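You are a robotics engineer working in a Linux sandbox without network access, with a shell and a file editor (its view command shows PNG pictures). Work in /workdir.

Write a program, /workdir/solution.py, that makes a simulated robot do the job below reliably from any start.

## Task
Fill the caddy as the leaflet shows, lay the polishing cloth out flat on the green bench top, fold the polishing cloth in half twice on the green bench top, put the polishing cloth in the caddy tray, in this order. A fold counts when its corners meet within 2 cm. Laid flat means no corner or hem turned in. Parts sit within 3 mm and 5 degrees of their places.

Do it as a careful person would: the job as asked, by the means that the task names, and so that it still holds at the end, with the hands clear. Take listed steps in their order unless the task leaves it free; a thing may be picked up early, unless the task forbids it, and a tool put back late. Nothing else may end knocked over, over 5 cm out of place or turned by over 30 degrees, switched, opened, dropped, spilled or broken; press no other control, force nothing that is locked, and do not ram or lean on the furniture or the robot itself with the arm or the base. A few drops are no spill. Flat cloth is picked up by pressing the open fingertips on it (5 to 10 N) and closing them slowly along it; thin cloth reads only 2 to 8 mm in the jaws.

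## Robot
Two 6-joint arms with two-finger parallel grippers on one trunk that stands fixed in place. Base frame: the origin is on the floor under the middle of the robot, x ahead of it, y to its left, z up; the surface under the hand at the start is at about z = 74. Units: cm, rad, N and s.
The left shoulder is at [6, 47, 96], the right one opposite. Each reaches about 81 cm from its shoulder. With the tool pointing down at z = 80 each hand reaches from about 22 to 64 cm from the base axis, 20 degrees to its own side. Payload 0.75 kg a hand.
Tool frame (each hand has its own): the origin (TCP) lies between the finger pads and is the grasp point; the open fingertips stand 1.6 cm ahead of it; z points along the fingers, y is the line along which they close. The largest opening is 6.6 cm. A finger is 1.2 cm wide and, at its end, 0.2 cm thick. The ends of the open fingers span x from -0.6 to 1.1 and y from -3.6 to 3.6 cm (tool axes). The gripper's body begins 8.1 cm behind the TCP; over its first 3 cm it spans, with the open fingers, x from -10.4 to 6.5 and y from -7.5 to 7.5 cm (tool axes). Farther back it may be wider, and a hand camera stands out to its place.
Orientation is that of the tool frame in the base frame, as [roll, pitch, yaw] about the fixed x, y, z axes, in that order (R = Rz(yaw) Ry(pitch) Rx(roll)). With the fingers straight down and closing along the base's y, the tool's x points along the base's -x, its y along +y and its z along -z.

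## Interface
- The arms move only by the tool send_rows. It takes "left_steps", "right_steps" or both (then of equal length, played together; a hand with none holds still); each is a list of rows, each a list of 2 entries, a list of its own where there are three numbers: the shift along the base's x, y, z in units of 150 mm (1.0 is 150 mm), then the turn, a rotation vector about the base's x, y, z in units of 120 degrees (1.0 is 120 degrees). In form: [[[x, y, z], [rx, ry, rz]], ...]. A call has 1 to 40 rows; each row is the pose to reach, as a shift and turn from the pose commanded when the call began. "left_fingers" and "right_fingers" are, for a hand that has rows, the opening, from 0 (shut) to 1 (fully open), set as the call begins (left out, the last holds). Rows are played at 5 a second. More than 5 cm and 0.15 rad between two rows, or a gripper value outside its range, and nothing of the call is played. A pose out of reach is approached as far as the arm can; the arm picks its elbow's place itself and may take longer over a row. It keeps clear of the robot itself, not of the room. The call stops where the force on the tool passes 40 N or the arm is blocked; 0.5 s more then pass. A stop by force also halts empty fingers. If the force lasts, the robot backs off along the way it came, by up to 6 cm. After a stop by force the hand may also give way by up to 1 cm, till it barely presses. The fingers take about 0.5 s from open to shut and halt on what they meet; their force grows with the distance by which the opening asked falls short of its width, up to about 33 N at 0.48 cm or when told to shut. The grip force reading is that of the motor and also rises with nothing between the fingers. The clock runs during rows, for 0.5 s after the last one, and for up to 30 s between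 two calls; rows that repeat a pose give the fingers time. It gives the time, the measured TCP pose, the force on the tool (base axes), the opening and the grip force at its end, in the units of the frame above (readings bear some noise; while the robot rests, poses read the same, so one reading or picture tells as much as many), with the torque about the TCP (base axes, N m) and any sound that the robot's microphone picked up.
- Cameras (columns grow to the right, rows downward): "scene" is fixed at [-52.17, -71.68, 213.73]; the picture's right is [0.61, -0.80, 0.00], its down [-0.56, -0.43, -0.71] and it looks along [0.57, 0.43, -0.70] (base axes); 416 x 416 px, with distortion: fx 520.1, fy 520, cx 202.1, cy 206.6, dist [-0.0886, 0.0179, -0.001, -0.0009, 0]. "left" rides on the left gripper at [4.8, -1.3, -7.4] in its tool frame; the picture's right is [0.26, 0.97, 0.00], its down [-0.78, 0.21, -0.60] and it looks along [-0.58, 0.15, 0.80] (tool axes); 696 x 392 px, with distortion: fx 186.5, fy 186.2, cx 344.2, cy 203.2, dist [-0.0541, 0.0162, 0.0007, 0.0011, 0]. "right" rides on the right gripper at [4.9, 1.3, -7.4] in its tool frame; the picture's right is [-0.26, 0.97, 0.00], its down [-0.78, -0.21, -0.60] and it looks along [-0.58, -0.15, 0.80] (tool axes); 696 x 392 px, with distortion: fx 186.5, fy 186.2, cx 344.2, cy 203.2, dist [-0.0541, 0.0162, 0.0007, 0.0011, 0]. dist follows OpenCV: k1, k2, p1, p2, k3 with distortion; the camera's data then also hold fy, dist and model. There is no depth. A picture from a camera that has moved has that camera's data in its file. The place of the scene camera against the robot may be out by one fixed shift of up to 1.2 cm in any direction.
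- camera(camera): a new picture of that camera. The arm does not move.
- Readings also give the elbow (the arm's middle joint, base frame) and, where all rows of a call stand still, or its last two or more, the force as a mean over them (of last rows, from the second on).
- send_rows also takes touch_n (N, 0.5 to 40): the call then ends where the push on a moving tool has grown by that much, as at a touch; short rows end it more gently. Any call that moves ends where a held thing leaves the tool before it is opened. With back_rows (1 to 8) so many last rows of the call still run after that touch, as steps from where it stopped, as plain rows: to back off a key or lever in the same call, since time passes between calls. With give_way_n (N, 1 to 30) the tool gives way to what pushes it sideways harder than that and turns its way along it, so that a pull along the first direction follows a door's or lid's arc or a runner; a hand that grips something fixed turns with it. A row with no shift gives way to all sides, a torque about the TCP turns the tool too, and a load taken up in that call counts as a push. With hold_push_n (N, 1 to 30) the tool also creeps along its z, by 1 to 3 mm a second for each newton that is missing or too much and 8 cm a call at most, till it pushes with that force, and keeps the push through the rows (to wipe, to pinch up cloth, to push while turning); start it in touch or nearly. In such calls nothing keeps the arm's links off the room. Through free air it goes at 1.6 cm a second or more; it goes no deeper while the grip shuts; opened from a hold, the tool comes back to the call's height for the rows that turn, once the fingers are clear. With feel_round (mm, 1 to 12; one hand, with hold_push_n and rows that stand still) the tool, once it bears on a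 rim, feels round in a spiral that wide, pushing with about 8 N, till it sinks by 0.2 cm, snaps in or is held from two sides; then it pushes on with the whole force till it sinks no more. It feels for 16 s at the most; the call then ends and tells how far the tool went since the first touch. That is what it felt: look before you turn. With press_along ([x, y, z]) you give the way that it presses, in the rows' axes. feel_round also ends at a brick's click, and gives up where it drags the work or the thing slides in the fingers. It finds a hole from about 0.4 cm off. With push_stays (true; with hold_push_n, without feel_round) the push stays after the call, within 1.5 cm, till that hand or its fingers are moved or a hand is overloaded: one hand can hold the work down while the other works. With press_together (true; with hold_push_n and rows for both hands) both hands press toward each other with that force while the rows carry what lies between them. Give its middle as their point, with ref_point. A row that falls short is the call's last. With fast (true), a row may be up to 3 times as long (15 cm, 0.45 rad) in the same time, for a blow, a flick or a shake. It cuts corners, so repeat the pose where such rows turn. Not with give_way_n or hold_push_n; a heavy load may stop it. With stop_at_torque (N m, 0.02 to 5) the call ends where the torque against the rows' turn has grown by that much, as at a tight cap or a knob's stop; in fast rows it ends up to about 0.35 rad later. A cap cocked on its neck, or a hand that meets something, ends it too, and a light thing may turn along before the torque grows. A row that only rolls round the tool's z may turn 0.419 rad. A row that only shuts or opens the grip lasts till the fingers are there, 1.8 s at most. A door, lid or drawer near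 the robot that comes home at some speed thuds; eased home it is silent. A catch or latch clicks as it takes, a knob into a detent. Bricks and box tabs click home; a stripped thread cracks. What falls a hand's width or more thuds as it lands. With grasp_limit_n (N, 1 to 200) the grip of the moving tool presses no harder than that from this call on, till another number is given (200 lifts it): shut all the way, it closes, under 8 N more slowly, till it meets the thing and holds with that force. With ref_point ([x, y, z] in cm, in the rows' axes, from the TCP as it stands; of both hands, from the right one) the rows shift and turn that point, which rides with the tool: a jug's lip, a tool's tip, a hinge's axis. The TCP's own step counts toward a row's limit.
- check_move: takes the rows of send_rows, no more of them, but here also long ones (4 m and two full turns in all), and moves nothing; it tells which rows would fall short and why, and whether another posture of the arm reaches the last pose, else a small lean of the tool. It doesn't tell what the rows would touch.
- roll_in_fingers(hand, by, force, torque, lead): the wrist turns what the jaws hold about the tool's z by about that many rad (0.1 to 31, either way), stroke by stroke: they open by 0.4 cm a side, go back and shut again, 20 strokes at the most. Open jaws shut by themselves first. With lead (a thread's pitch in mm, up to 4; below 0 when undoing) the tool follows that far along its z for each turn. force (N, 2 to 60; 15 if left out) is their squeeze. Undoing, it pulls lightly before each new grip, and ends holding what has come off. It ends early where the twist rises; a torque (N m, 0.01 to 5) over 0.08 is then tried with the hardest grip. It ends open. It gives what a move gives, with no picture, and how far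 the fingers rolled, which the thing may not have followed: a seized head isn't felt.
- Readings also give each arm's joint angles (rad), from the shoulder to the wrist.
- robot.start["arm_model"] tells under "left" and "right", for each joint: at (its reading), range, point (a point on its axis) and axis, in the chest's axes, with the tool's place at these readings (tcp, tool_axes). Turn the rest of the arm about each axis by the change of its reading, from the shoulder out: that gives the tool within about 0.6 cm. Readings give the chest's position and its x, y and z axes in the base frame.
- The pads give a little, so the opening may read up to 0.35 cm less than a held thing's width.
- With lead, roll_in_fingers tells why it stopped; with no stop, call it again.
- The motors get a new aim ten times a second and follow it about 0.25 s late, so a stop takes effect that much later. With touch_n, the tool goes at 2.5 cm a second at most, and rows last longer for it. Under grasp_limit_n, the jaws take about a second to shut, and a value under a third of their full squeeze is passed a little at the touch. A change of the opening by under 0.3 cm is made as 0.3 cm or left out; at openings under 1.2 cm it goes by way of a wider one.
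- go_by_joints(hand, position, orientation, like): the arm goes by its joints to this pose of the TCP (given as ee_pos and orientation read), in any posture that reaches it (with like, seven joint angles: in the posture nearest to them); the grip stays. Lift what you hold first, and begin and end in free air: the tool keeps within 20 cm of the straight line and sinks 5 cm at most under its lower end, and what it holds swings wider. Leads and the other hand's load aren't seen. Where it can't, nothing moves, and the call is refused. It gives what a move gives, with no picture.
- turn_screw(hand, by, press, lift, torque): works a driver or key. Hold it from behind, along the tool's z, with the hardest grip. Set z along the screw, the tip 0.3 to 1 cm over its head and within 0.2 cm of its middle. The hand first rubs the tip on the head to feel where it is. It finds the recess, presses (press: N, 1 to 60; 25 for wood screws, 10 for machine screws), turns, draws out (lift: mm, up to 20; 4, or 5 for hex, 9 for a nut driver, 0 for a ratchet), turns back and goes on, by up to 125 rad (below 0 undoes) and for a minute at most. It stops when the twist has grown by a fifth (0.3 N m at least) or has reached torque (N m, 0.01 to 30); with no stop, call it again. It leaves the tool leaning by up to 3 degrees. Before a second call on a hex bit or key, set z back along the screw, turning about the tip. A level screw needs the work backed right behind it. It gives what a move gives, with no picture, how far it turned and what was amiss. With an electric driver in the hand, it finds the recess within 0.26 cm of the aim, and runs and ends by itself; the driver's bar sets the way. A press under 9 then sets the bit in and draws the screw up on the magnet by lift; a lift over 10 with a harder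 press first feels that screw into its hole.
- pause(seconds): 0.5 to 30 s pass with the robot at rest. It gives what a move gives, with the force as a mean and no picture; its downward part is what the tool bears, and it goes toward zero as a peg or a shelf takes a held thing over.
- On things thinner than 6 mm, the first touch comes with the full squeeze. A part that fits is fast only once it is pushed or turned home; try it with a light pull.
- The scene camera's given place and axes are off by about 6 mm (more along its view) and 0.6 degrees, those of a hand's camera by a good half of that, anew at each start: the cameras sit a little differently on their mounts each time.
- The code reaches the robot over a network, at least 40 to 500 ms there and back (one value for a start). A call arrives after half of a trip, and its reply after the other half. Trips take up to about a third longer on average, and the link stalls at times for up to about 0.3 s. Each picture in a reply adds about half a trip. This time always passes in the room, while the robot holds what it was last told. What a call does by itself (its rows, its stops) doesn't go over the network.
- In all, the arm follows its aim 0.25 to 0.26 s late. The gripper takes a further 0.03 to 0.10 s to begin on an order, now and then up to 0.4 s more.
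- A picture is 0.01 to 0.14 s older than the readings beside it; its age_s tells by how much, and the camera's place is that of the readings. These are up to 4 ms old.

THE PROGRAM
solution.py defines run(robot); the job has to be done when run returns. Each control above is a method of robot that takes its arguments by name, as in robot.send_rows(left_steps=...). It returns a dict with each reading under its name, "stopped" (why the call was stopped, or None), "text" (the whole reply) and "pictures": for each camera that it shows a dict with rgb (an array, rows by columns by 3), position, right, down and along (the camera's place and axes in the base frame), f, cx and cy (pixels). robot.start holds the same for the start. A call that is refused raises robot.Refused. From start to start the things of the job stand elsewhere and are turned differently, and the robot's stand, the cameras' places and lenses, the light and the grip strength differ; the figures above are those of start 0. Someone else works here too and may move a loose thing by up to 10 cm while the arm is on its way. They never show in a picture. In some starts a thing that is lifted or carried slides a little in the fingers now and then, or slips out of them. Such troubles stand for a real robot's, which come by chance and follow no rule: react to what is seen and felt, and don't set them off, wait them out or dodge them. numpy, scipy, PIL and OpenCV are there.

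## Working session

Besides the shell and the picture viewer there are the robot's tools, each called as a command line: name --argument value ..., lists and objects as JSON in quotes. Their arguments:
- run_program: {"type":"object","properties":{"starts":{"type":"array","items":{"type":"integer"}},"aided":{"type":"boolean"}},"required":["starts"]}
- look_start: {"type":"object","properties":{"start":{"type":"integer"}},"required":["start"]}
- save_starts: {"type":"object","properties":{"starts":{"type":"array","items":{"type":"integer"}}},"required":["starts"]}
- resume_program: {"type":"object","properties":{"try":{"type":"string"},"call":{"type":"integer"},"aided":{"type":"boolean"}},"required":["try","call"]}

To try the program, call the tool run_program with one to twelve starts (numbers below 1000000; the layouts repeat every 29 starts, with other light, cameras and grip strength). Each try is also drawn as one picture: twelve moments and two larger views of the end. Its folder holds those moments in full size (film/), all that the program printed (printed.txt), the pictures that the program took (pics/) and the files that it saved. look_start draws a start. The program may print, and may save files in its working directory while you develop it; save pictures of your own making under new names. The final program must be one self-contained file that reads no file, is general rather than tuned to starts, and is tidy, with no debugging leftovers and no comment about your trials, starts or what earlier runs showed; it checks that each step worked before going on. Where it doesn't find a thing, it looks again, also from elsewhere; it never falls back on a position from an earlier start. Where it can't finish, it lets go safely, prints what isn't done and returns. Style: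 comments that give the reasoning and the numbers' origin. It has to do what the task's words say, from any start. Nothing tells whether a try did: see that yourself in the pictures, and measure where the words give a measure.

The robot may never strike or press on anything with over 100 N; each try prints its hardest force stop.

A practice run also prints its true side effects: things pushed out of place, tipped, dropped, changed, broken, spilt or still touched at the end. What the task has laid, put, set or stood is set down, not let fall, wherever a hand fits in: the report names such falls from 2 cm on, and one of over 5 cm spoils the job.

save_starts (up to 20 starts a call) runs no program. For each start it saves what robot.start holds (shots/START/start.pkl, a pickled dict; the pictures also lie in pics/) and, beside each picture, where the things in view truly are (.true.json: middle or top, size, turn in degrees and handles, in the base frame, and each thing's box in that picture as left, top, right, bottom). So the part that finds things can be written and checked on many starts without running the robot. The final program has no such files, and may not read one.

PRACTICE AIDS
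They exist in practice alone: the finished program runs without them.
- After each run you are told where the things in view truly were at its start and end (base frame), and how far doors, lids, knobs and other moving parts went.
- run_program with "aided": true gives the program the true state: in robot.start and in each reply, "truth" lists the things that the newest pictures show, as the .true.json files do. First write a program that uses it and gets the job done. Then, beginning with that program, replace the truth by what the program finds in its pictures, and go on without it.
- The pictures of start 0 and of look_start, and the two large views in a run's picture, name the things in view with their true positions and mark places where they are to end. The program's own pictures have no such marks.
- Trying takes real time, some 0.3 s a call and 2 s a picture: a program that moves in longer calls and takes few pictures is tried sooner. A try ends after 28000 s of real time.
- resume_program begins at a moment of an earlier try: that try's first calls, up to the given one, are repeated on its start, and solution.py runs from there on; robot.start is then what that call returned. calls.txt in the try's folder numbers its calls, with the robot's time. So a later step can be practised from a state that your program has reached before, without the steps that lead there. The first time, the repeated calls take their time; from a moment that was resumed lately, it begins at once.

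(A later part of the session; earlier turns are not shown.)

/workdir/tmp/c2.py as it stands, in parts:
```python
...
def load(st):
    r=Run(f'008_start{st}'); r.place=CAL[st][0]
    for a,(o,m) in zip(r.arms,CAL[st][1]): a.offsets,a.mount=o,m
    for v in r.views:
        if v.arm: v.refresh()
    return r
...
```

```bash
cd /workdir && cat src/d_bottle.py src/e_scene.py src/dbg.py
```

```text
# ---------------------------------------------------------------- the bottles

CAP_HEIGHT = 1.5
# Radius, height, where the shoulder begins and the cap's radius, as measured in the pictures,
# and the body's hue in degrees (None for white). Each bottle fits only the hole of its name.
# They are listed in the order of filling, which keeps the side where the hand is free.
BOTTLES = {"string": (1.2, 9.0, 6.7, 0.66, 112), "gloss": (1.6, 11.0, 8.5, 0.88, 216),
           "lube": (1.0, 8.0, 6.5, 1.0, None), "wax": (1.9, 6.0, 4.5, 1.9, 8),
           "oil": (1.4, 9.5, 7.1, 0.77, 49)}


class Bottle:
    """A bottle's shape, and where it was last seen: the middle of its base and its axis."""

    def __init__(self, name, scene):
        self.name, self.scene = name, scene
        self.radius, self.height, self.shoulder, self.cap_radius, self.hue = BOTTLES[name]
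        self.neck = self.height - CAP_HEIGHT
        self.base = self.axis = None
        self.views = []               # the views that show it where it is
        self.seated = False

    def at(self, along):
        return self.base + self.axis * along

    def maps(self, view):
        """How much each pixel looks like the body, a label and the cap."""
        if self.name not in view.cache:
            white = view.hue_near(42, 14) * ramp(view.sat, 0.38, 0.29) * ramp(view.val, 65, 85)
            white = np.maximum(white, ramp(view.sat, 0.16, 0.1) * ramp(view.val, 130, 170)
                               * (1 - view.bench()))
            if self.hue is None:
                body = white
            else:                     # the bench is a dull green, and the wood a dull orange
                least = {112: 0.3, 216: 0.18, 8: 0.45, 49: 0.52}[self.hue]
                body = (view.hue_near(self.hue, 8 if self.hue == 8 else 0.12 * self.hue + 8)
                        * ramp(view.sat, least, least + 0.12) * ramp(view.val, 20, 32))
            cap = np.maximum(ramp(view.val, 62, 45) * (1 - body),
                             ramp(view.sat, 0.26, 0.18) * ramp(view.val, 125, 100) * (1 - view.bench()))
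            view.cache[self.name] = np.dstack([body, white, cap, view.free]).astype(np.float32)
        return view.cache[self.name]

    def likeness(self, views, bases, axes):
        """For many poses at once: how well the colours agree (-1 to 1), and how much was seen."""
        r, rc, top = self.radius, self.cap_radius, self.height
        # Probes as (along the axis, toward the camera, sideways).
        body = [(s, r * np.cos(a), r * np.sin(a)) for a in (-0.8, 0.0, 0.8)
                for s in np.linspace(0.5, self.shoulder - 0.3, 6)]
        cap = [(top - s, rc * np.cos(a), rc * np.sin(a)) for a in (-0.6, 0.6) for s in (0.4, 1.1)]
        lid = [(top, 0.55 * rc * np.cos(a), 0.55 * rc * np.sin(a)) for a in np.arange(4) * np.pi / 2]
        beside = [(s, 0, side * (r + 0.5)) for side in (1, -1)
                  for s in np.linspace(0.5, self.shoulder, 4)] + [(-0.6, r, 0), (-0.6, -r, 0)]
        probes = np.array(body + cap + lid + beside)
        part = np.repeat(np.arange(4), [len(body), len(cap), len(lid), len(beside)])
        labelled = np.abs(probes[:, 0] - 0.5 * self.shoulder - 0.6) < 2.0
        total = weights = 0
        for view in views:
            sight = view.pose[0] - bases - axes * top / 2
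            cosine = (unit(sight) * axes).sum(1)[:, None]
            sine = np.sqrt(1 - np.minimum(cosine ** 2, 1))
            sideways = unit(np.cross(axes, sight))
            frames = np.stack([axes, np.cross(sideways, axes), sideways], 1)
            points = bases[:, None] + probes @ frames
            pixels = view.project(points)
            is_body, is_label, is_cap, _ = np.moveaxis(sample(self.maps(view), pixels), -1, 0)
            free = (sample(self.scene.uncovered(view, self), pixels) > 0.9) & ~behind_block(
                self.scene.caddy, view.pose[0], points)
            agree = np.choose(part, [np.maximum(is_body, 0.8 * is_label * labelled), is_cap, is_cap,
                                     1 - is_body])
            weight = np.choose(part, [sine, 1.5 * sine, 1.5 * np.maximum(cosine, 0), 0.7 * sine])
            weight = weight * free * np.minimum(1, 35 / norm(sight))[:, None]
            # To be not of the body's colour is common, so it earns less than a miss costs.
            total = total + (weight * (2 * agree - 1 - 0.6 * (part == 3))).sum(1)
            weights = weights + weight.sum(1)
        return total / (weights + 8), weights / 30

    def shows_in(self, views):
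        """How well the views agree with the known pose, and about how many of them saw it."""
        return [value[0] for value in self.likeness(views, self.base[None], self.axis[None])]

    def search(self, views, xs, ys):
        """Look for the bottle in any pose within a part of the bench; returns the best score."""
        rng = np.random.default_rng(0)
        cells = np.stack(np.meshgrid(xs, ys, BENCH_Z + np.arange(1, 9.1), indexing="ij"), -1)
        sums = sum(sample(self.maps(view) * self.scene.uncovered(view, self)[..., None],
                          view.project(cells)) for view in views)
        room = self.scene.distance(cells, self) > 0.5
        found = []
        # It is where most views show its colour. White is common, so there the cap helps.
        for kind, tries in ((0, 3),) if self.hue else ((0, 4), (2, 4)):
            votes = sums[..., kind] / (sums[..., 3] + 1.5)
            votes = (gaussian_filter(votes, 0.7) - 0.7 * gaussian_filter(votes, (3, 3, 0))) * room
            for _ in range(tries):
                peak = cells.reshape(-1, 3)[votes.argmax()]
                votes[norm(cells - peak) < 4] = 0
                found.append(self.best_pose(views, peak, (-0.3, 0.5) if kind == 0 else (-0.5, -0.3), rng))
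        score, self.base, self.axis = max(found, key=lambda f: f[0])
        self.scores = sorted([f[0] for f in found if norm(f[1] - self.base) > 5] + [-1])[::-1]
        self.found = found
        self.refine(views)
        return score

    def best_pose(self, views, point, shares, rng):
        """The best (score, base, axis) with the middle so many heights on from a point.

        Random poses, a third each standing, lying and leaning, then ever finer variations.
        """
        count, half = 720, self.height / 2
        rise = np.choose(np.arange(count) % 3, [0.0, 1.0, rng.uniform(0.15, 0.8, count)])
        turn = rng.uniform(0, 2 * np.pi, count)
        axes = np.c_[np.c_[np.cos(turn), np.sin(turn)] * np.sqrt(1 - rise ** 2)[:, None], rise]
        middles = (point + rng.normal(0, 0.5, (count, 3))
                   + axes * rng.uniform(*shares, (count, 1)) * self.height)
        for step in (0.6, 0.45, 0.3, 0.2, 0.1, 0.0):
            middles[:, 2] = np.maximum(middles[:, 2], BENCH_Z - 0.2 + np.abs(axes[:, 2]) * half
                                       + self.radius * norm(axes[:, :2]))
            spine = middles[:, None] + axes[:, None] * np.array([[-0.7], [0], [0.7]]) * half
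            sunk = np.maximum(self.radius - 0.6 - self.scene.distance(spine, self).min(1), 0)
            score = self.likeness(views, middles - axes * half, axes)[0] - sunk
            order = np.argsort(-score)[:15]
            shake = rng.normal(0, step, (2, 210, 3)) * (np.arange(210) >= 15)[:, None]
            middles = np.tile(middles[order], (14, 1)) + shake[0]
            axes = unit(np.tile(axes[order], (14, 1)) + 0.3 * shake[1])
        return score[order[0]], middles[0] - axes[0] * half, axes[0]

    def outline(self, eye):
        """The outline as seen from eye, in the bottle's frame, and that frame.

        Rows of point, tangent, outward direction and whether the point is on the cap.
        """
        sideways = unit(np.cross(self.axis, eye - self.base))
        frame = np.array([np.cross(sideways, self.axis), sideways, self.axis])
        out, _, up = frame @ (eye - self.base)
        r, rc = self.radius, self.cap_radius
        slope = unit([self.neck - self.shoulder + 1e-6, r - rc])
        rows = []
        for radius, low, high, on_cap in ((r, 0.3, self.shoulder - 0.2, 0),
                                          (rc, self.neck + 0.3, self.height - 0.3, 1)):
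            if out > radius:
                for a in np.arccos(radius / out) * np.array([1, -1]):
                    rows += [(flat(a) * radius + UP * s, UP, flat(a), on_cap)
                             for s in np.linspace(low, high, 3 if on_cap else 12)]
        # A rim is an outline where just one of the faces that meet there is turned to the eye.
        for radius, s, below, above, on_cap in ((r, 0.0, (0, -1), (1, 0), 0),
                                                (r, self.shoulder, (1, 0), slope, 0),
                                                (rc, self.height, (1, 0), (0, 1), 1)):
            for a in (np.arange(20) + 0.5) * np.pi / 10:
                sight = np.array([out * np.cos(a) - radius, up - s])
                if (sight @ below > 0) != (sight @ above > 0):
                    mean = np.add(below, above)
                    rows.append((flat(a) * radius + UP * s, flat(a + np.pi / 2),
                                 flat(a) * mean[0] + UP * mean[1], on_cap))
        # The near side of the cap's lower edge.
        rows += [(flat(a) * rc + UP * self.neck, flat(a + np.pi / 2), -UP, 1)
                 for a in np.linspace(-0.9, 0.9, 5) if slope @ [out * np.cos(a) - rc, up - self.neck] > 3]
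        return [np.array(column, float) for column in zip(*rows)], frame

    def edges(self, view, reach):
        """Points of the outline (bottle's frame), that frame, and their edges in the picture."""
        (points, tangents, outward, on_cap), frame = self.outline(view.pose[0])
        pixels, normals = edge_normals(view, self.base + points @ frame, tangents @ frame, outward @ frame)
        steps = np.arange(-reach - 3, reach + 3.1, 0.5)
        across = pixels[:, None] + normals[:, None] * steps[:, None]
        change = 2 * norm(gaussian_filter1d(sample(view.rgb, across), 1.5, axis=1, order=1))
        is_body, is_label, is_cap, free = np.moveaxis(sample(self.maps(view), across), -1, 0)
        inside = np.where(on_cap[:, None] > 0, is_cap, np.maximum(is_body, is_label))
        allowed = ((np.roll(inside, 4, 1) > np.roll(inside, -4, 1) + 0.3)
                   & (np.roll(free, 4, 1) > 0.99) & (np.roll(free, -4, 1) > 0.99))
        offset, strength = strongest_peak(change, allowed, steps, reach)
        use = (strength > 4) & ~behind_block(self.scene.caddy, view.pose[0], self.base + points @ frame)
        return points[use], frame, (pixels + normals * offset[:, None])[use], normals[use]

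    def refine(self, views, reaches=(5, 3, 2), prior=None):
        """Fit the pose to the bottle's edges in the views; returns how many edge points fit.

        prior(base, axis) gives further misfits, in units of about a pixel's.
        """
        for reach in reaches:
            middle, axis = self.at(self.height / 2), self.axis
            sights = [(view, *self.edges(view, reach)) for view in views]

            def misfit(change):
                turn = rot_of(change[3:])
                base = middle + change[:3] - turn @ axis * self.height / 2
                off = [((view.project(base + points @ frame @ turn.T) - found) * normals).sum(1)
                       for view, points, frame, found, normals in sights]
                return np.concatenate(off + [change * [1, 1, 1, 4, 4, 4], [100 * change[3:] @ axis],
                                             prior(base, turn @ axis) if prior else []])

            count = sum(len(sight[1]) for sight in sights)
            fit = least_squares(misfit, np.zeros(6), loss=lambda z: robust(z, count), f_scale=reach / 4,
                                x_scale=[1, 1, 1, 0.2, 0.2, 0.2], max_nfev=8)
            self.axis = rot_of(fit.x[3:]) @ axis
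            self.base = middle + fit.x[:3] - self.axis * self.height / 2
        return int((np.abs(fit.fun[:count]) < 1).sum())

    def distance(self, points):
        """From points to the bottle's surface; below 0 inside."""
        along = (points - self.base) @ self.axis
        out = norm(points - self.base - along[..., None] * self.axis)
        radius = np.interp(along, [self.shoulder, self.neck + 1e-3], [self.radius, self.cap_radius])
        return box_distance(np.stack([out - radius, np.abs(along - self.height / 2) - self.height / 2], -1))

    def rims(self, count=12):
        """Points round the base, the shoulder and the top."""
        across = unit(np.cross(self.axis, [0.3, 0.5, 0.1]))
        ring = np.array([rot_of(self.axis * a) @ across for a in np.arange(count) * 2 * np.pi / count])
        return np.vstack([self.at(s) + ring * r for s, r in (
            (0, self.radius), (self.shoulder / 2, self.radius), (self.shoulder, self.radius),
            (self.height, self.cap_radius))])

    def hides(self, eye, points, margin=0.0):
        """Which of the points lie behind the bottle as seen from eye."""
        shares = np.linspace(0.1, 1, 50)[:, None, None]
        return (self.distance(eye + (points - eye) * shares) < margin).any(0)


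def robust(squares, count):
    """Cauchy's loss for the first count misfits, which may be wrong edges; plain for the others."""
    soft = np.arange(len(squares)) < count
    return np.where(soft, [np.log1p(squares), 1 / (1 + squares), -1 / (1 + squares) ** 2],
                    [squares, np.ones_like(squares), np.zeros_like(squares)])


def box_distance(beyond):
    """The distance to a box from how far a point is beyond each pair of its faces."""
    return norm(np.maximum(beyond, 0)) + np.minimum(beyond.max(-1), 0)


# ---------------------------------------------------------------- what stands in the way

BOARD_HALF, BOARD_TOP = np.array([16.0, 5.0]), 1.2
LEAFLET_HALF, LEAFLET_HEIGHT, LEAFLET_DEPTH = 21.0, 26.5, 13.4      # an A3 sheet leaning back


def hand_balls(opening):
    """The hand as balls in tool axes: rows of x, y, z and radius."""
    balls = []
    for z in (TIP, 0.8, 0.0, -1.0, -2.2, -3.5, -5.0, -6.5):        # the fingers' wedges
        back = TIP - z
        xs = np.linspace(-0.6 - 0.195 * back, min(0.9 + 0.3 * back, 2.9), 3)
        balls += [(x, side * (opening / 2 + y), z, 0.0) for x in xs for side in (1, -1)
                  for y in (0.0, min(0.25 + 0.37 * back, 2.6))]
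    # The body as the robot's description gives it, the camera's housing and the wrist.
    balls += [(x, y, -8.7, 1.0) for x in np.linspace(-9.8, 5.9, 9) for y in np.linspace(-6.9, 6.9, 8)]
    balls += [(x, y, -11.0, 1.0) for x in (-9.8, 5.9) for y in np.linspace(-6.9, 6.9, 8)]
    balls += [(5.8, y, -7.0, 1.2) for y in (-3.0, -1.0, 1.0, 3.0)]
    return np.array(balls + [(0, 0, z, 4.5) for z in (-13, -17, -21)])


class Scene:
    """Where the caddy, the board, the leaflet and the bottles are, and how to keep clear of them."""

    def __init__(self, arms, caddy):
        self.arms, self.caddy = arms, caddy
        self.board = self.leaflet = None
        self.bottles = [Bottle(name, self) for name in BOTTLES]

    def find_furniture(self, views):
        """Find the board beside the caddy and the lower edge of the leaflet behind it."""
        xs, ys = np.arange(10, 95, 0.5), self.caddy[1] + np.arange(-45, 60, 0.5)

        def board(x, y):
            outside = np.maximum(np.abs(x) - BOARD_HALF[0], np.abs(y) - BOARD_HALF[1])
            return outside < 0, 2.0 * ((outside > 0.3) & (outside < 2))

        def leaflet(x, y):
            within = np.abs(y) < LEAFLET_HALF
            return (within & (x > 0.2) & (x < 1.8),
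                    within & (x < -0.2) & (x > -1.8) | ~within & (np.abs(y) < 24) & (np.abs(x + 0.5) < 1.5))

        def paper(view):
            return ramp(view.sat, 0.3, 0.22) * ramp(view.val, 140, 170) * (1 - view.bench()), view.bench()

        votes = votes_from_above(views, lambda view: (wood(view), view.bench()), xs, ys, BENCH_Z + BOARD_TOP)
        votes[0][self.caddy_distance(grid(xs, ys, BENCH_Z)) < 0.5] = -1
        place, score = match_shape(votes, xs, ys, board, 20, np.radians(np.arange(-44, 45, 2)))
        self.board = place if score > 0.8 else None
        self.scores = [score]
        votes = votes_from_above(views, paper, xs, ys, BENCH_Z)
        place, score = match_shape([np.tanh(v / 2) for v in votes], xs, ys, leaflet, 25,
                                   np.radians(np.arange(-44, 45, 2)))
        self.leaflet = place if score > 0.25 else None
        self.scores.append(score)

    def caddy_distance(self, points):
        origin, rot = caddy_pose(self.caddy)
        p = (points - origin) @ rot
        whole = box_distance(np.concatenate([np.abs(p[..., :2]) - CADDY_HALF, p[..., 2:] - CADDY_TOP], -1))
        inner = CADDY_HALF - CADDY_WALL
        in_tray = np.minimum.reduce([p[..., 0] + inner[0], BLOCK_X - p[..., 0], inner[1] - np.abs(p[..., 1])])
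        over_tray = np.minimum(np.hypot(in_tray, np.maximum(p[..., 2] - CADDY_TOP, 0)), p[..., 2] - CADDY_FLOOR)
        return np.where(in_tray > 0, over_tray, whole)

    def distance(self, points, skip=None):
        """From points to the nearest thing, with one bottle left out."""
        out = [points[..., 2] - BENCH_Z, self.caddy_distance(points)]
        for arm in self.arms:         # the robot's platform and the arms' feet, from the pictures
            p = points - arm.shoulder
            out += [box_distance(np.stack([p[..., 0] - 11.5, p[..., 2] + 12.5], -1)),
                    box_distance(np.stack([norm(p[..., :2]) - 8.5, p[..., 2] - 4.0], -1))]
        if self.board is not None:
            p = (points - at_height(self.board, BENCH_Z)) @ rot_z(self.board[2])
            out.append(box_distance(np.concatenate(
                [np.abs(p[..., :2]) - BOARD_HALF - 0.15, p[..., 2:] - BOARD_TOP], -1)))
        if self.leaflet is not None:
            x, y, z = np.moveaxis((points - at_height(self.leaflet, BENCH_Z)) @ rot_z(self.leaflet[2]), -1, 0)
            front = (z * LEAFLET_DEPTH - x * LEAFLET_HEIGHT) / np.hypot(LEAFLET_DEPTH, LEAFLET_HEIGHT)
            out.append(box_distance(np.stack([front, np.abs(y) - LEAFLET_HALF - 0.5, z - LEAFLET_HEIGHT], -1)))
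        out += [b.distance(points) for b in self.bottles if b is not skip and b.base is not None]
        return np.minimum.reduce(out)

    def clearance(self, poses, balls, skip=None):
        """For each tool pose, the least gap between the balls that ride on it and the scene."""
        points = np.array([p + balls[:, :3] @ rot.T for p, rot in poses])
        return (self.distance(points, skip) - balls[:, 3]).min(1)

    def uncovered(self, view, but):
        """1 for the pixels that show neither the fingers nor a known bottle other than but."""
        mask = view.free.copy()
        for bottle in self.bottles:
            if bottle is not but and bottle.base is not None:
                pixels = view.project(bottle.rims())
                if pixels.min() > -9e3:
                    cv2.fillConvexPoly(mask, cv2.convexHull(pixels.astype(np.int32)), 0)
        return mask

    def route(self, arm, goal, balls, skip=None):
        """Poses that lead the arm to the goal clear of things: straight if so, else over them."""
        def raised(pose, height):
            p = pose[0] + UP * height
            for _ in range(15):       # higher up the arm reaches less far
                if arm.reaches((p, pose[1])):
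                    break
                p = p - flat(arm.bearing(p))
            return p, pose[1]

        ends = min(self.clearance([arm.pose, goal], balls, skip).min(), 1.5)
        best = (-np.inf, [goal])
        for first, last in ((0, 0), (0, 4), (4, 0), (4, 4), (9, 4), (4, 9), (9, 9), (14, 9), (14, 14), (19, 19)):
            poses = [raised(arm.pose, first)] * (first > 0) + [raised(goal, last)] * (last > 0) + [goal]
            try:
                path = np.array([arm.angles] + arm.swing(*poses, speed=8))
            except Trouble:
                continue
            gaps = self.clearance([arm.forward(q) for q in path], balls, skip)
            # Near the ends the gap can't be wider than it is there; on the way it should be 2 cm.
            way = np.array([arm.forward(q)[0] for q in path])
            away = np.minimum(norm(way - way[0]), norm(way - way[-1]))
            short = (gaps - np.minimum(2.0, ends - 0.25 + 0.3 * away)).min()
            if short >= 0:
                return poses
            best = max(best, (short, poses), key=lambda b: b[0])
        return best[1]
import pickle, time
RANGE=[[-3.05433,3.05433],[-1.81514,1.22173],[0,0],[0.03491,3.10669],[-3.05433,3.05433],[-1.8326,2.19911],[-3.05433,3.05433]]
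MODEL={'left':{'point':[0,[6,47,0]],'range':RANGE},'right':{'point':[0,[6,-47,0]],'range':RANGE}}
class Spy:
    """development only: logs every call"""
    def __init__(s,robot): s._r=robot; s.start=dict(robot.start); s.start.setdefault('arm_model',MODEL); s.start.setdefault('chest position',[0,0,96]); s.Refused=robot.Refused; s.log=[]; s.last=robot.start; s.t=0
    def __getattr__(s,name):
        f=getattr(s._r,name)
        def call(**k):
            r=f(**k); s.last=r; s.t=r.get('time_s',s.t)
            d={a:b for a,b in r.items() if a!='pictures'}; d.update(call=name,args=k,n=len(s.log)+1)
            if name=='camera': d['pic']={a:b for a,b in r['pictures'][k['camera']].items() if a!='rgb'}
            s.log.append(d); return r
        return call
    def truth(s,name):
        for d in s.log[::-1]+[s.start]:
            for t in d.get('truth') or []:
                if name in t['name']: return t
    def save(s): pickle.dump(s.log,open('log.pkl','wb'))
LOG=open('log.txt','w')
def say(*a):
    print(*[np.round(x,2).tolist() if isinstance(x,(np.ndarray,float,np.floating)) else x for x in a],file=LOG,flush=True)
def run(robot):
    spy=Spy(robot)
    try: main(spy)
    except Exception:
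        import traceback; say(traceback.format_exc()); print('EXC',traceback.format_exc()[-200:])
    finally: spy.save()
```

```bash
cd /workdir && cat tmp/dev.py tmp/c2.py tmp/b1.py tmp/b3.py tmp/b4.py tmp/e6.py tmp/ls.py
```

```text
import sys,pickle,json,glob,os,time
import numpy as np, cv2
from PIL import Image
np.set_printoptions(suppress=True,precision=2,linewidth=220)
for _f in sorted(glob.glob('/workdir/src/[a-z]_*.py')): exec(compile(open(_f).read(),_f,'exec'))
D=np.radians
def loadpic(f):
    d=json.load(open(f[:-4]+'.json')); d['rgb']=np.array(Image.open(f).convert('RGB')); return d
def show(ims,cols,f='/workdir/tmp/v.png'):
    ims=[np.clip(i,0,255).astype(np.uint8) for i in ims]
    H=max(i.shape[0] for i in ims); W=max(i.shape[1] for i in ims); rows=(len(ims)+cols-1)//cols
    G=np.zeros((rows*H,cols*W,3),np.uint8)
    for k,i in enumerate(ims):
        if i.ndim==2: i=np.dstack([i]*3)
        G[k//cols*H:k//cols*H+i.shape[0],k%cols*W:k%cols*W+i.shape[1]]=i
    Image.fromarray(G).save(f)
START0=pickle.load(open('/workdir/shots/0/start.pkl','rb'))
class Run:
    """a logged run: arms, and views with the joint angles taken from the picture's own pose"""
    def __init__(s,d,from_pic=True):
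        d=d if '/' in d else '/workdir/runs/'+d
        s.log=pickle.load(open(d+'/log.pkl','rb')); s.arms=[Arm(n,START0) for n in('left','right')]
        for a in s.arms: a.eye=(np.array([4.865,-1.295*a.side,-7.39]),a.eye[1])
        s.views=[]; F={c:[f for f in sorted(glob.glob(d+f'/pics/*_{c}.png')) if not os.path.basename(f).startswith('000_')] for c in('left','right','scene')}; last=None; s.truth={}
        s.first={c:loadpic(d+f'/pics/000_{c}.png') for c in F if os.path.exists(d+f'/pics/000_{c}.png')}
        for e in s.log:
            for t in e.get('truth') or []: s.truth[t['name']]=t
            if e['call']!='camera':
                if 'left_ee_pos' in e: last=e
                continue
            c=e['args']['camera']
            if not F[c]: continue
            f=F[c].pop(0); pic=loadpic(f); a={'left':s.arms[0],'right':s.arms[1]}.get(c)
            if a and last:
                a.read(last)
                if from_pic:
                    p,R=given_pose(pic); R=R@a.eye[1].T; a.q=a.inverse((p-R@a.eye[0],R),a.q)
            v=View(pic,a); v.name=c; v.file=f; v.n=e['n']; v.truth=dict(s.truth); s.views.append(v)
    def T(s,k): return next(t for n,t in s.truth.items() if k in n and 'goal' not in n)
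import sys; sys.path.insert(0,'tmp')
from dev import *
CAL=pickle.load(open('tmp/cal8.pkl','rb'))
def load(st):
    r=Run(f'008_start{st}'); r.place=CAL[st][0]
    for a,(o,m) in zip(r.arms,CAL[st][1]): a.offsets,a.mount=o,m
    for v in r.views:
        if v.arm: v.refresh()
    return r
if __name__=='__main__':
  ims=[]
  for st in CAL:
    r=load(st); o=[]
    for a in r.arms:
        V=[v for v in r.views if v.arm is a and v.width<.1]; im=np.max([v.rgb.max(-1) for v in V],0); v=V[0]
        p,R=a.forward(v.q+a.offsets); u=v.project((p+R@[1.0,0,1.6])[None])[0]
        x0,y0=int(u[0])-20,int(u[1])-20; c=im[y0:y0+40,x0:x0+40]; c=cv2.resize(c,None,fx=4,fy=4,interpolation=cv2.INTER_CUBIC)
        d=c<(np.median(c[:20])+np.median(c[-20:,60:100]))/2; ys,xs=np.nonzero(d); top=ys.min(); ap=np.array([xs[ys<top+3].mean(),top])/4-.375+[x0,y0]
        ray=R.T@v.rays(ap); e=R.T@(v.pose[0]-p); o.append((e+ray*(1.6-e[2])/ray[2])[:2])
        c=np.dstack([c]*3); cv2.drawMarker(c,tuple(((u-[x0,y0]+.375)*4).astype(int)),(255,0,0)); ims.append(c)
    print(st,o)
  v=r.views[5]; w=[x for x in load(62).views if x.name=='left'][-1]
  show(ims,8); show([np.where(x.free[...,None]>0,x.rgb,x.rgb*.5+[0,60,90]) for x in (v,w)],2,'tmp/w.png')
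import sys; sys.path.insert(0,'tmp')
from c2 import *
KEY=dict(oil='oil',wax='wax',lube='lubricant',gloss='gloss',string='cleaner')
def true_axis(r,k):
    t=r.T(KEY[k]); c=np.array(t['centre']); cy=r.T('care caddy')['centre'][1]
    c=in_caddy(r.place,c-[44.3,cy,74]); ax=rot_z(D(t['yaw'])+r.place[2])@rot_x(D(t['tilt']))@UP
    return c,ax,t
if __name__=='__main__':
  R={st:load(st) for st in CAL}; ims=[]
  for k in KEY:
    cand=[]
    for st,r in R.items():
        c,ax,t=true_axis(r,k)
        if t['tilt']!=90: continue
        for v in r.views:
            if v.name!='left': continue
            d=c-v.pose[0]; u=v.project(np.array([c+ax*6,c-ax*6,c]))
            if sample(v.free,u).min()>.9: cand.append((norm(d)*(1+3*abs(unit(d)@ax)**2),st,v,c,ax))
    cand.sort(key=lambda c:c[0]); used=set(); n=0
    for _,st,v,c,ax in cand:
        if st in used and n<2 and len({x[1] for x in cand})>2: continue
        used.add(st); e=unit(np.cross(ax,c-v.pose[0])); s=np.arange(-6.5,6.5,1/36); w=np.arange(-2.5,2.5,1/36)
        im=sample(v.rgb,v.project(c+w[:,None,None]*e+s[None,:,None]*ax)).copy()
        for x in range(-6,7): im[-12:,int((x+6.5)*36)]=255; im[:12,int((x+6.5)*36)]=255
        for y in range(-2,3): im[int((y+2.5)*36),:10]=255;im[int((y+2.5)*36),-10:]=255
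        ims.append(im); n+=1
        if n==3: break
  show(ims,3)
import sys; sys.path.insert(0,'tmp')
from b1 import *
def draw(v,B):
    im=v.rgb.copy()
    for b in B:
        if b.base is None: continue
        (p,t,o,c),f=b.outline(v.pose[0])
        for u in v.project(b.base+p@f): cv2.circle(im,(int(round(u[0])),int(round(u[1]))),0,(255,0,255))
    return im
if __name__=='__main__':
  out={}
  for st in [int(a) for a in sys.argv[1:]] or CAL:
    r=load(st); V=[v for v in r.views if v.name=='left'][:10]; t=time.time(); o=f'{st}'; S=Scene(r.arms,r.place); S.find_furniture(V)
    cy=r.T('care caddy')['centre'][1]; bd=r.T('board'); o+=f" bd{S.board-[*in_caddy(r.place,np.array(bd['centre'])-[44.3,cy,74])[:2],D(bd['yaw']+90)]} lf{S.leaflet-[0,cy,0] if S.leaflet is not None else None} {np.array(S.scores)}\n   "
    for b in sorted(S.bottles,key=lambda b:b.hue is None):
        k=b.name; s=b.search(V,np.arange(20,76,.9),r.place[1]+np.arange(-16,45,.9)); c,ax,T=true_axis(r,k)
        e=b.at(b.height/2)-c; o+=f" | {k[:4]} {s:.2f}/{b.scores[0]:.2f} e{norm(e):.2f} t{np.degrees(np.arccos(b.axis[2])):.0f}/{T['tilt']}"
    out[st]=(S.board,S.leaflet,[(b.base,b.axis) for b in S.bottles])
    print(o,round(time.time()-t,1))
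  if len(sys.argv)==1: pickle.dump(out,open('tmp/bot8.pkl','wb'))
import sys; sys.path.insert(0,'tmp')
from b3 import *
BOT=pickle.load(open('tmp/bot8.pkl','rb'))
def scene(st):
    r=load(st); S=Scene(r.arms,r.place); S.board,S.leaflet,P=BOT[st]
    for b,(p,a) in zip(S.bottles,P): b.base,b.axis=p,a
    return r,S
if __name__=='__main__':
  ims=[]
  for st in (61,67,68,74,81,76):
    r,S=scene(st); V=[v for v in r.views if v.name=='left'][:10]; b=S.bottles[2]; t=b.base.copy()
    b.search(V,np.arange(20,76,.9),r.place[1]+np.arange(-16,45,.9))
    F=sorted([f for f in b.found if norm(f[1]-t)>5],key=lambda f:-f[0])
    print(st,[(round(f[0],2),f[1]-[0,r.place[1],74],f[2]) for f in F[:2]],'true',b.shows_in(V),b.refine(V))
    b.base,b.axis=F[0][1:]; print('    ',b.shows_in(V),b.refine(V),b.shows_in(V))
    W=sorted(V,key=lambda v:-b.shows_in([v])[1])[:4]
    for v in W:
        u=v.project(b.at(4)[None])[0].astype(int); im=cv2.copyMakeBorder(draw(v,[b]),40,40,40,40,0); ims.append(cv2.resize(im[max(u[1],0):max(u[1],0)+80,max(u[0],0):max(u[0],0)+80],None,fx=2,fy=2))
  show(ims,8)
D=np.radians
def aimed(target,dist,yaw,tilt,roll=0):
    R=tool(yaw,D(tilt),D(roll)); return (np.array(target,float)-R[:,2]*dist,R)
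def main(robot):
    g=Rig(robot); L,R=g.left,g.right; cy=robot.truth('care caddy')['centre'][1]
    def shot(a,pose,opening=0):
        if not a.reaches(pose): say('no reach',a.name,pose[0]); return
        s=g.swing(a,pose,opening=opening,speed=22); robot.camera(camera=a.name); say(len(robot.log),robot.t,a.name,pose[0],np.degrees(a.q).round(),s)
    g.swing(R,(np.array([38,cy-45,102.]),tool(0.3)),opening=0)
    T=np.array([48,cy,76.]); B=L.bearing(T)
    shot(L,aimed(T,26,B,10))
    shot(L,aimed(T,22,B,28,60))
    shot(L,aimed(T+[4,0,0],17,B,20,-70))
    shot(L,aimed(T,22,B-1.2,25))
    shot(L,aimed(T,22,B+1.0,25))
    shot(L,aimed([60,cy+16,76],24,0,18))
    shot(L,aimed([54,cy+22,76],23,D(-70),25))
    shot(L,aimed([35,cy+22,76],23,D(-90),15))
    shot(L,aimed([35,cy+22,76],23,D(80),20))
    shot(L,aimed([52,cy+24,76],23,D(60),25))
    p=aimed([40,cy+30,76],23,0,0)
    if cy==24:
        lf=robot.truth('leaflet') or dict(centre=[78,cy,87]); say(lf)
        for dy in (-9,9): shot(L,aimed([76,lf['centre'][1]+dy,90],16,L.bearing(np.array([76,lf['centre'][1]+dy,90])),50),6.6)
        for w in (0,1.5,3,4.5,6.6): shot(L,aimed([50,cy+30,76],16,D(90),20),w)
    g.swing(L,p)
    B=R.bearing(T)
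    shot(R,aimed(T,38,B,50))
    shot(R,aimed(T,34,B-.3,48,60))
    shot(R,aimed(T,34,B+.2,48,-60))
    C=np.array([46,cy-48,75.]); B=R.bearing(C)
    shot(R,aimed(C,30,B,5,90))
    shot(R,aimed(C,24,B,20,0))
    if cy==24:
        for w in (0,1.5,3,4.5,6.6): shot(R,aimed([45,cy-28,76],10,D(60),0),w)
    robot.camera(camera='scene')
import json,glob
for s in range(29):
    T={}
    for f in glob.glob(f'shots/{s}/pics/*.true.json'):
        for t in json.load(open(f))['things']: T[t['name']]=t
    cy=T['care caddy']['centre'][1]; b=T.get('brown work board') or dict(centre=[0,0],yaw=-90)
    o=f"{s:2d} cy{cy:.0f} board {b['centre'][0]:.1f},{b['centre'][1]-cy:.1f},{b['yaw']+90:.0f} |"
    for n,t in T.items():
        if any(k in n for k in('bottle','jar','stick')) and 'goal' not in n and t['tilt']>3:
            c=t['centre']; o+=f" {n.split()[1][:4]}({c[0]:.1f},{c[1]-cy:.1f},{c[2]-74:.1f} t{t['tilt']} y{t['yaw']:.0f})"
    print(o)
```

View /workdir/start0/pics/000_scene.png

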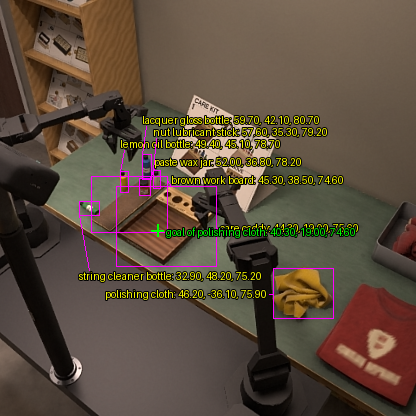

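```bash
cd /workdir && python3 tmp/ls.py; ls runs/008_start62/pics/*.png | head -40; cat tmp/grid.py; python3 - <<'E'
import json
d=json.load(open('shots/0/pics/000_scene.true.json'))
for t in d['things']: print(t)
E
```

```text
 0 cy19 board 45.3,19.5,0 | clea(32.9,29.2,1.2 t90 y2)
 1 cy29 board 0.0,-29.0,0 |
 2 cy19 board 44.1,19.5,0 |
 3 cy19 board 0.0,-19.0,0 | wax(27.8,28.7,1.9 t90 y2) clea(61.7,9.7,1.2 t90 y2)
 4 cy24 board 45.2,19.5,1 | lubr(31.9,14.3,3.2 t73 y3)
 5 cy19 board 45.3,19.5,0 | wax(46.0,29.9,1.9 t90 y0)
 6 cy19 board 0.0,-19.0,0 |
 7 cy19 board 0.0,-19.0,0 | lubr(55.8,29.2,1.0 t90 y0) glos(30.7,32.7,1.6 t90 y180)
 8 cy19 board 45.5,19.5,0 | oil(37.1,29.7,1.4 t90 y-179) clea(54.6,14.7,3.2 t79 y5)
 9 cy29 board 44.8,19.3,-1 | oil(67.2,20.3,1.4 t90 y-91) glos(51.6,32.5,1.6 t90 y-1)
10 cy14 board 0.0,-14.0,0 | clea(61.3,29.7,1.2 t90 y-179)
11 cy19 board 44.4,18.4,3 | wax(31.7,26.9,1.9 t90 y-179) clea(47.9,28.3,1.2 t90 y-4)
12 cy19 board 45.3,19.5,0 |
13 cy19 board 45.3,19.5,0 | glos(34.1,32.1,1.6 t90 y1)
14 cy19 board 0.0,-19.0,0 | oil(52.3,12.4,4.2 t69 y3) wax(32.5,30.8,1.9 t90 y3)
15 cy19 board 45.3,19.5,0 | oil(30.6,14.6,3.4 t80 y-176)
16 cy29 board 45.3,19.5,0 | oil(66.2,16.0,4.1 t49 y133) lubr(57.0,13.4,3.4 t72 y66) clea(26.0,16.0,1.2 t90 y-177)
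17 cy19 board 45.3,19.5,0 | wax(29.9,30.6,1.9 t90 y180) clea(58.7,30.0,1.2 t90 y1)
18 cy19 board 45.9,19.4,-4 | lubr(36.6,29.6,1.0 t90 y-3) glos(57.1,31.9,1.6 t90 y176) clea(66.1,17.6,2.6 t70 y118)
19 cy19 board 45.3,19.5,0 | wax(56.7,30.5,1.9 t90 y177)
20 cy14 board 45.3,19.2,0 | oil(66.3,22.0,1.4 t90 y-90)
21 cy19 board 48.0,18.9,3 | oil(55.1,12.9,4.0 t71 y-173) wax(27.4,16.6,1.9 t90 y-86) glos(41.0,31.7,1.6 t90 y4) clea(60.5,9.7,1.2 t90 y179)
22 cy19 board 44.9,18.8,2 | wax(47.5,28.4,1.9 t90 y-178)
23 cy19 board 45.3,19.5,0 | wax(26.1,29.2,1.9 t90 y35) clea(32.9,13.3,3.7 t72 y171)
24 cy19 board 45.3,19.5,0 | oil(50.6,14.5,3.4 t79 y7)
25 cy19 board 45.3,19.5,0 | wax(52.3,12.9,3.7 t37 y103) lubr(58.5,28.8,1.0 t90 y0) glos(37.6,32.6,1.6 t90 y179)
26 cy19 board 0.0,-19.0,0 | lubr(66.6,20.2,1.0 t90 y-90) clea(46.3,29.9,1.2 t90 y3)
27 cy14 board 45.3,19.5,0 | wax(45.2,30.5,1.9 t90 y-2) lubr(64.9,18.3,3.4 t46 y40) glos(38.6,32.1,1.6 t90 y179)
28 cy19 board 45.2,19.3,-1 | clea(48.0,29.4,1.2 t90 y-179)
runs/008_start62/pics/000_left.png
runs/008_start62/pics/000_right.png
runs/008_start62/pics/000_scene.png
runs/008_start62/pics/003_left.png
runs/008_start62/pics/006_left.png
runs/008_start62/pics/009_left.png
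runs/008_start62/pics/012_left.png
runs/008_start62/pics/015_left.png
runs/008_start62/pics/017_left.png
runs/008_start62/pics/020_left.png
runs/008_start62/pics/022_left.png
runs/008_start62/pics/025_left.png
runs/008_start62/pics/027_left.png
runs/008_start62/pics/030_left.png
runs/008_start62/pics/032_left.png
runs/008_start62/pics/035_left.png
runs/008_start62/pics/037_left.png
runs/008_start62/pics/039_left.png
runs/008_start62/pics/041_left.png
runs/008_start62/pics/044_left.png
runs/008_start62/pics/048_right.png
runs/008_start62/pics/050_right.png
runs/008_start62/pics/053_right.png
runs/008_start62/pics/056_right.png
runs/008_start62/pics/058_right.png
runs/008_start62/pics/061_right.png
runs/008_start62/pics/063_right.png
runs/008_start62/pics/065_right.png
runs/008_start62/pics/067_right.png
runs/008_start62/pics/070_right.png
runs/008_start62/pics/071_scene.png
#!/usr/bin/env python3
"""grid.py out cols scale files... : tile pictures with their names"""
import sys, cv2, numpy as np, os
out,cols,sc=sys.argv[1],int(sys.argv[2]),float(sys.argv[3])
ims=[]
for f in sys.argv[4:]:
    crop=None
    if '@' in f: f,c=f.split('@'); crop=[int(v) for v in c.split(',')]
    im=cv2.imread(f)
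    if crop: im=im[crop[1]:crop[3],crop[0]:crop[2]]
    im=cv2.resize(im,None,fx=sc,fy=sc,interpolation=cv2.INTER_CUBIC if sc>1 else cv2.INTER_AREA)
    cv2.putText(im,os.path.basename(f)[:-4],(3,14),0,0.5,(0,255,255),1); ims.append(im)
H=max(i.shape[0] for i in ims); W=max(i.shape[1] for i in ims)
rows=(len(ims)+cols-1)//cols
G=np.zeros((rows*H,cols*W,3),np.uint8)
for k,i in enumerate(ims): G[k//cols*H:k//cols*H+i.shape[0],k%cols*W:k%cols*W+i.shape[1]]=i
cv2.imwrite(out,G)
{'name': 'lemon oil bottle', 'centre': [49.4, 45.1, 78.7], 'size': [2.8, 2.8, 9.5], 'yaw': -179.0, 'tilt': 0, 'foot_top_z': [74.0, 83.5], 'box': [120, 171, 128, 192]}
{'name': 'paste wax jar', 'centre': [52.0, 36.8, 78.2], 'size': [3.8, 3.8, 6.0], 'yaw': -92.0, 'tilt': 0, 'foot_top_z': [75.2, 81.2], 'box': [139, 178, 150, 195]}
{'name': 'nut lubricant stick', 'centre': [57.6, 35.3, 79.2], 'size': [2.0, 2.0, 8.0], 'yaw': -158.0, 'tilt': 0, 'foot_top_z': [75.2, 83.2], 'box': [153, 170, 160, 188]}
{'name': 'lacquer gloss bottle', 'centre': [59.7, 42.1, 80.7], 'size': [3.2, 3.2, 11.0], 'yaw': -89.0, 'tilt': 0, 'foot_top_z': [75.2, 86.2], 'box': [142, 154, 151, 179]}
{'name': 'string cleaner bottle', 'centre': [32.9, 48.2, 75.2], 'size': [2.4, 2.4, 9.0], 'yaw': 2.0, 'tilt': 90, 'foot_top_z': [73.6, 76.8], 'box': [79, 201, 99, 215]}
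{'name': 'polishing cloth', 'centre': [46.2, -36.1, 75.9], 'corners': [[37.3, -40.2, 75.9], [50.5, -45.1, 74.8], [53.8, -30.8, 74.1], [47.8, -24.8, 74.1]], 'top_z': 80.8, 'own_corners': [[39.7, -31.5, 74.1], [37.3, -40.2, 75.9], [53.5, -36.1, 74.1], [47.8, -24.8, 74.1]], 'lies_open': 0.24, 'box': [273, 268, 333, 318]}
{'name': 'green bench top', 'top': [64.8, -1.5, 74.0], 'size': [161.0, 78.0], 'yaw': 90.0}
{'name': 'caddy tray', 'top': [40.3, 19.0, 74.6], 'size': [20.6, 20.6], 'yaw': -90.0}
{'name': 'brown work board', 'centre': [45.3, 38.5, 74.6], 'size': [10.0, 32.0, 1.2], 'yaw': -90.0, 'tilt': 0, 'foot_top_z': [74.0, 75.2], 'box': [91, 176, 167, 232]}
{'name': 'care caddy', 'centre': [44.3, 19.0, 75.6], 'size': [22.0, 30.0, 3.2], 'yaw': -90.0, 'tilt': 0, 'foot_top_z': [74.0, 77.2], 'box': [116, 186, 216, 266]}
```

```bash
cd /workdir && python3 tmp/grid.py tmp/v.png 1 2 runs/008_start62/pics/030_left.png@100,0,600,260 runs/008_start62/pics/032_left.png@100,0,600,260
```

```text
(no output)
```

View /workdir/tmp/v.png

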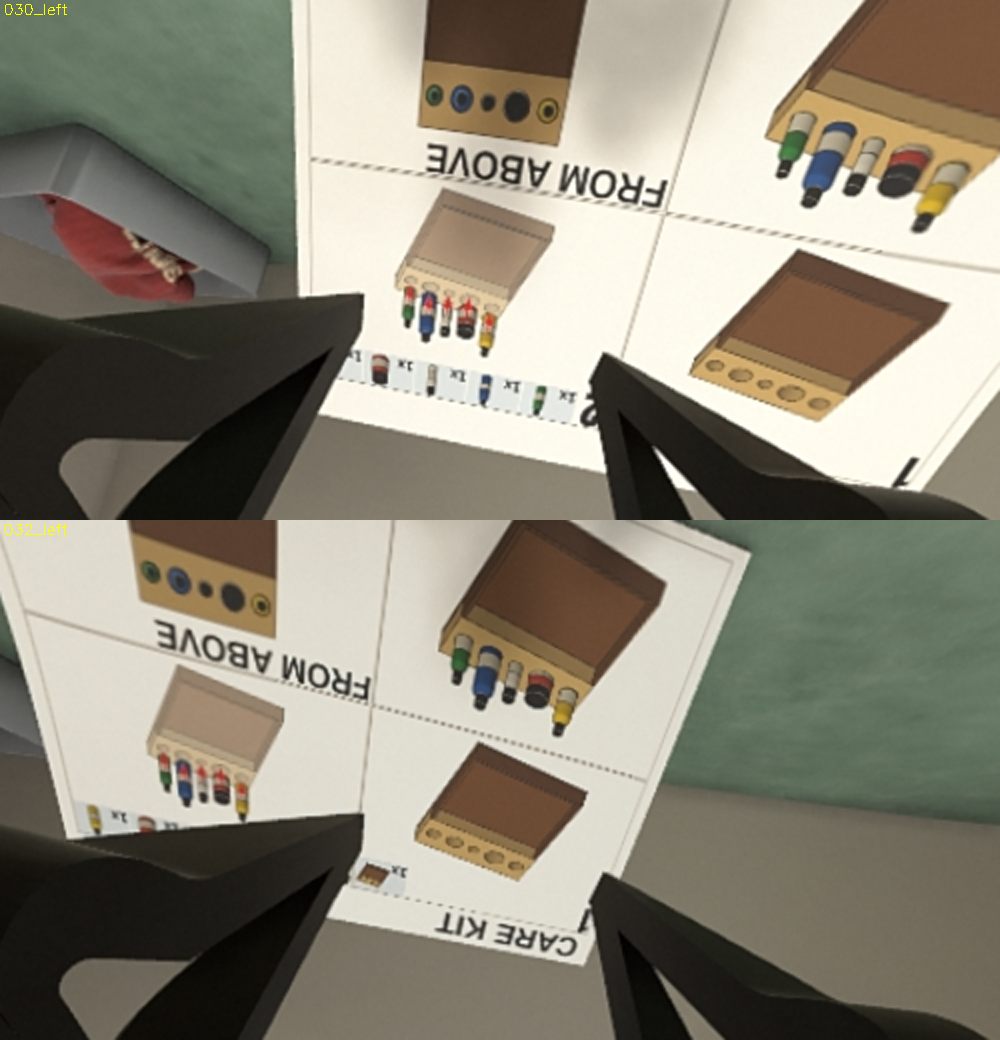

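```bash
cd /workdir && python3 - <<'E'
import json,glob,collections
C=collections.Counter(); names=collections.Counter()
for s in range(29):
    T={}
    for f in glob.glob(f'shots/{s}/pics/*.true.json'):
        for t in json.load(open(f))['things']: T[t['name']]=t
    for n in T: names[n]+=1
    b=T.get('green bench top'); cy=T['care caddy']['centre'][1]
    C[(tuple(b['top']),b['yaw'],cy,T['care caddy']['centre'][0]) if b else None]+=1
    for n,t in T.items():
        if 'leaflet' in n and s<12: print(s,cy,t['centre'],t['yaw'],t['size'])
print(C); print(names)
E
cat runs/008_start62/printed.txt | head -30; python3 - <<'E'
import pickle
L=pickle.load(open('/workdir/runs/008_start62/log.pkl','rb'))
print({t['name'] for e in L for t in e.get('truth') or []})
print(L[0]['text'][:1500])
E
```

```text
Counter({((64.8, -1.5, 74.0), 90.0, 19.0, 44.3): 22, ((64.8, 8.5, 74.0), 90.0, 29.0, 44.3): 3, ((64.8, -6.5, 74.0), 90.0, 14.0, 44.3): 3, ((64.8, 3.5, 74.0), 90.0, 24.0, 44.3): 1})
Counter({'lemon oil bottle': 29, 'paste wax jar': 29, 'nut lubricant stick': 29, 'lacquer gloss bottle': 29, 'string cleaner bottle': 29, 'polishing cloth': 29, 'green bench top': 29, 'caddy tray': 29, 'care caddy': 29, 'brown work board': 22, 'caddy leaflet': 5})
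{'brown work board', 'string cleaner bottle', 'green bench top', 'caddy leaflet', 'nut lubricant stick', 'polishing cloth', 'caddy tray', 'care caddy', 'lemon oil bottle', 'folded red t-shirt', 'paste wax jar', 'lacquer gloss bottle'}
time_s: 1.9
left_ee_pos: [37.92, 32.82, 104.27]
left_orientation: [3.137, -0.012, 3.14]
left_force: [0.2, 0.8, -0.7]
left_wrist_torque: [0.02, 0.0, -0.01]
left_gripper_width: 6.59
left_grip_force: 0.0
left_joint angles: [0.419, -0.024, 0.0, 1.658, 0.0, 1.522, 0.415]
left_elbow: [10.81, 44.9, 126.1]
right_ee_pos: [37.9, -20.95, 102.2]
right_orientation: [3.133, -0.007, -2.843]
right_force: [7.0, 6.0, 2.0]
right_wrist_torque: [-0.09, 0.11, 0.01]
right_gripper_width: 0.0
right_grip_force: 23.8
right_joint angles: [0.679, 0.185, 0.0, 1.461, 0.012, 1.501, 0.379]
right_elbow: [14.79, -39.9, 124.4]
right joints allow a turn about the tool's z of: [2.618, -3.316]
chest position: [-0.01, -0.01, 95.99]
chest axes: [[1.0, 0.0, 0.0], [0.0, 1.0, 0.0], [0.0, 0.0, 1.0]]
```

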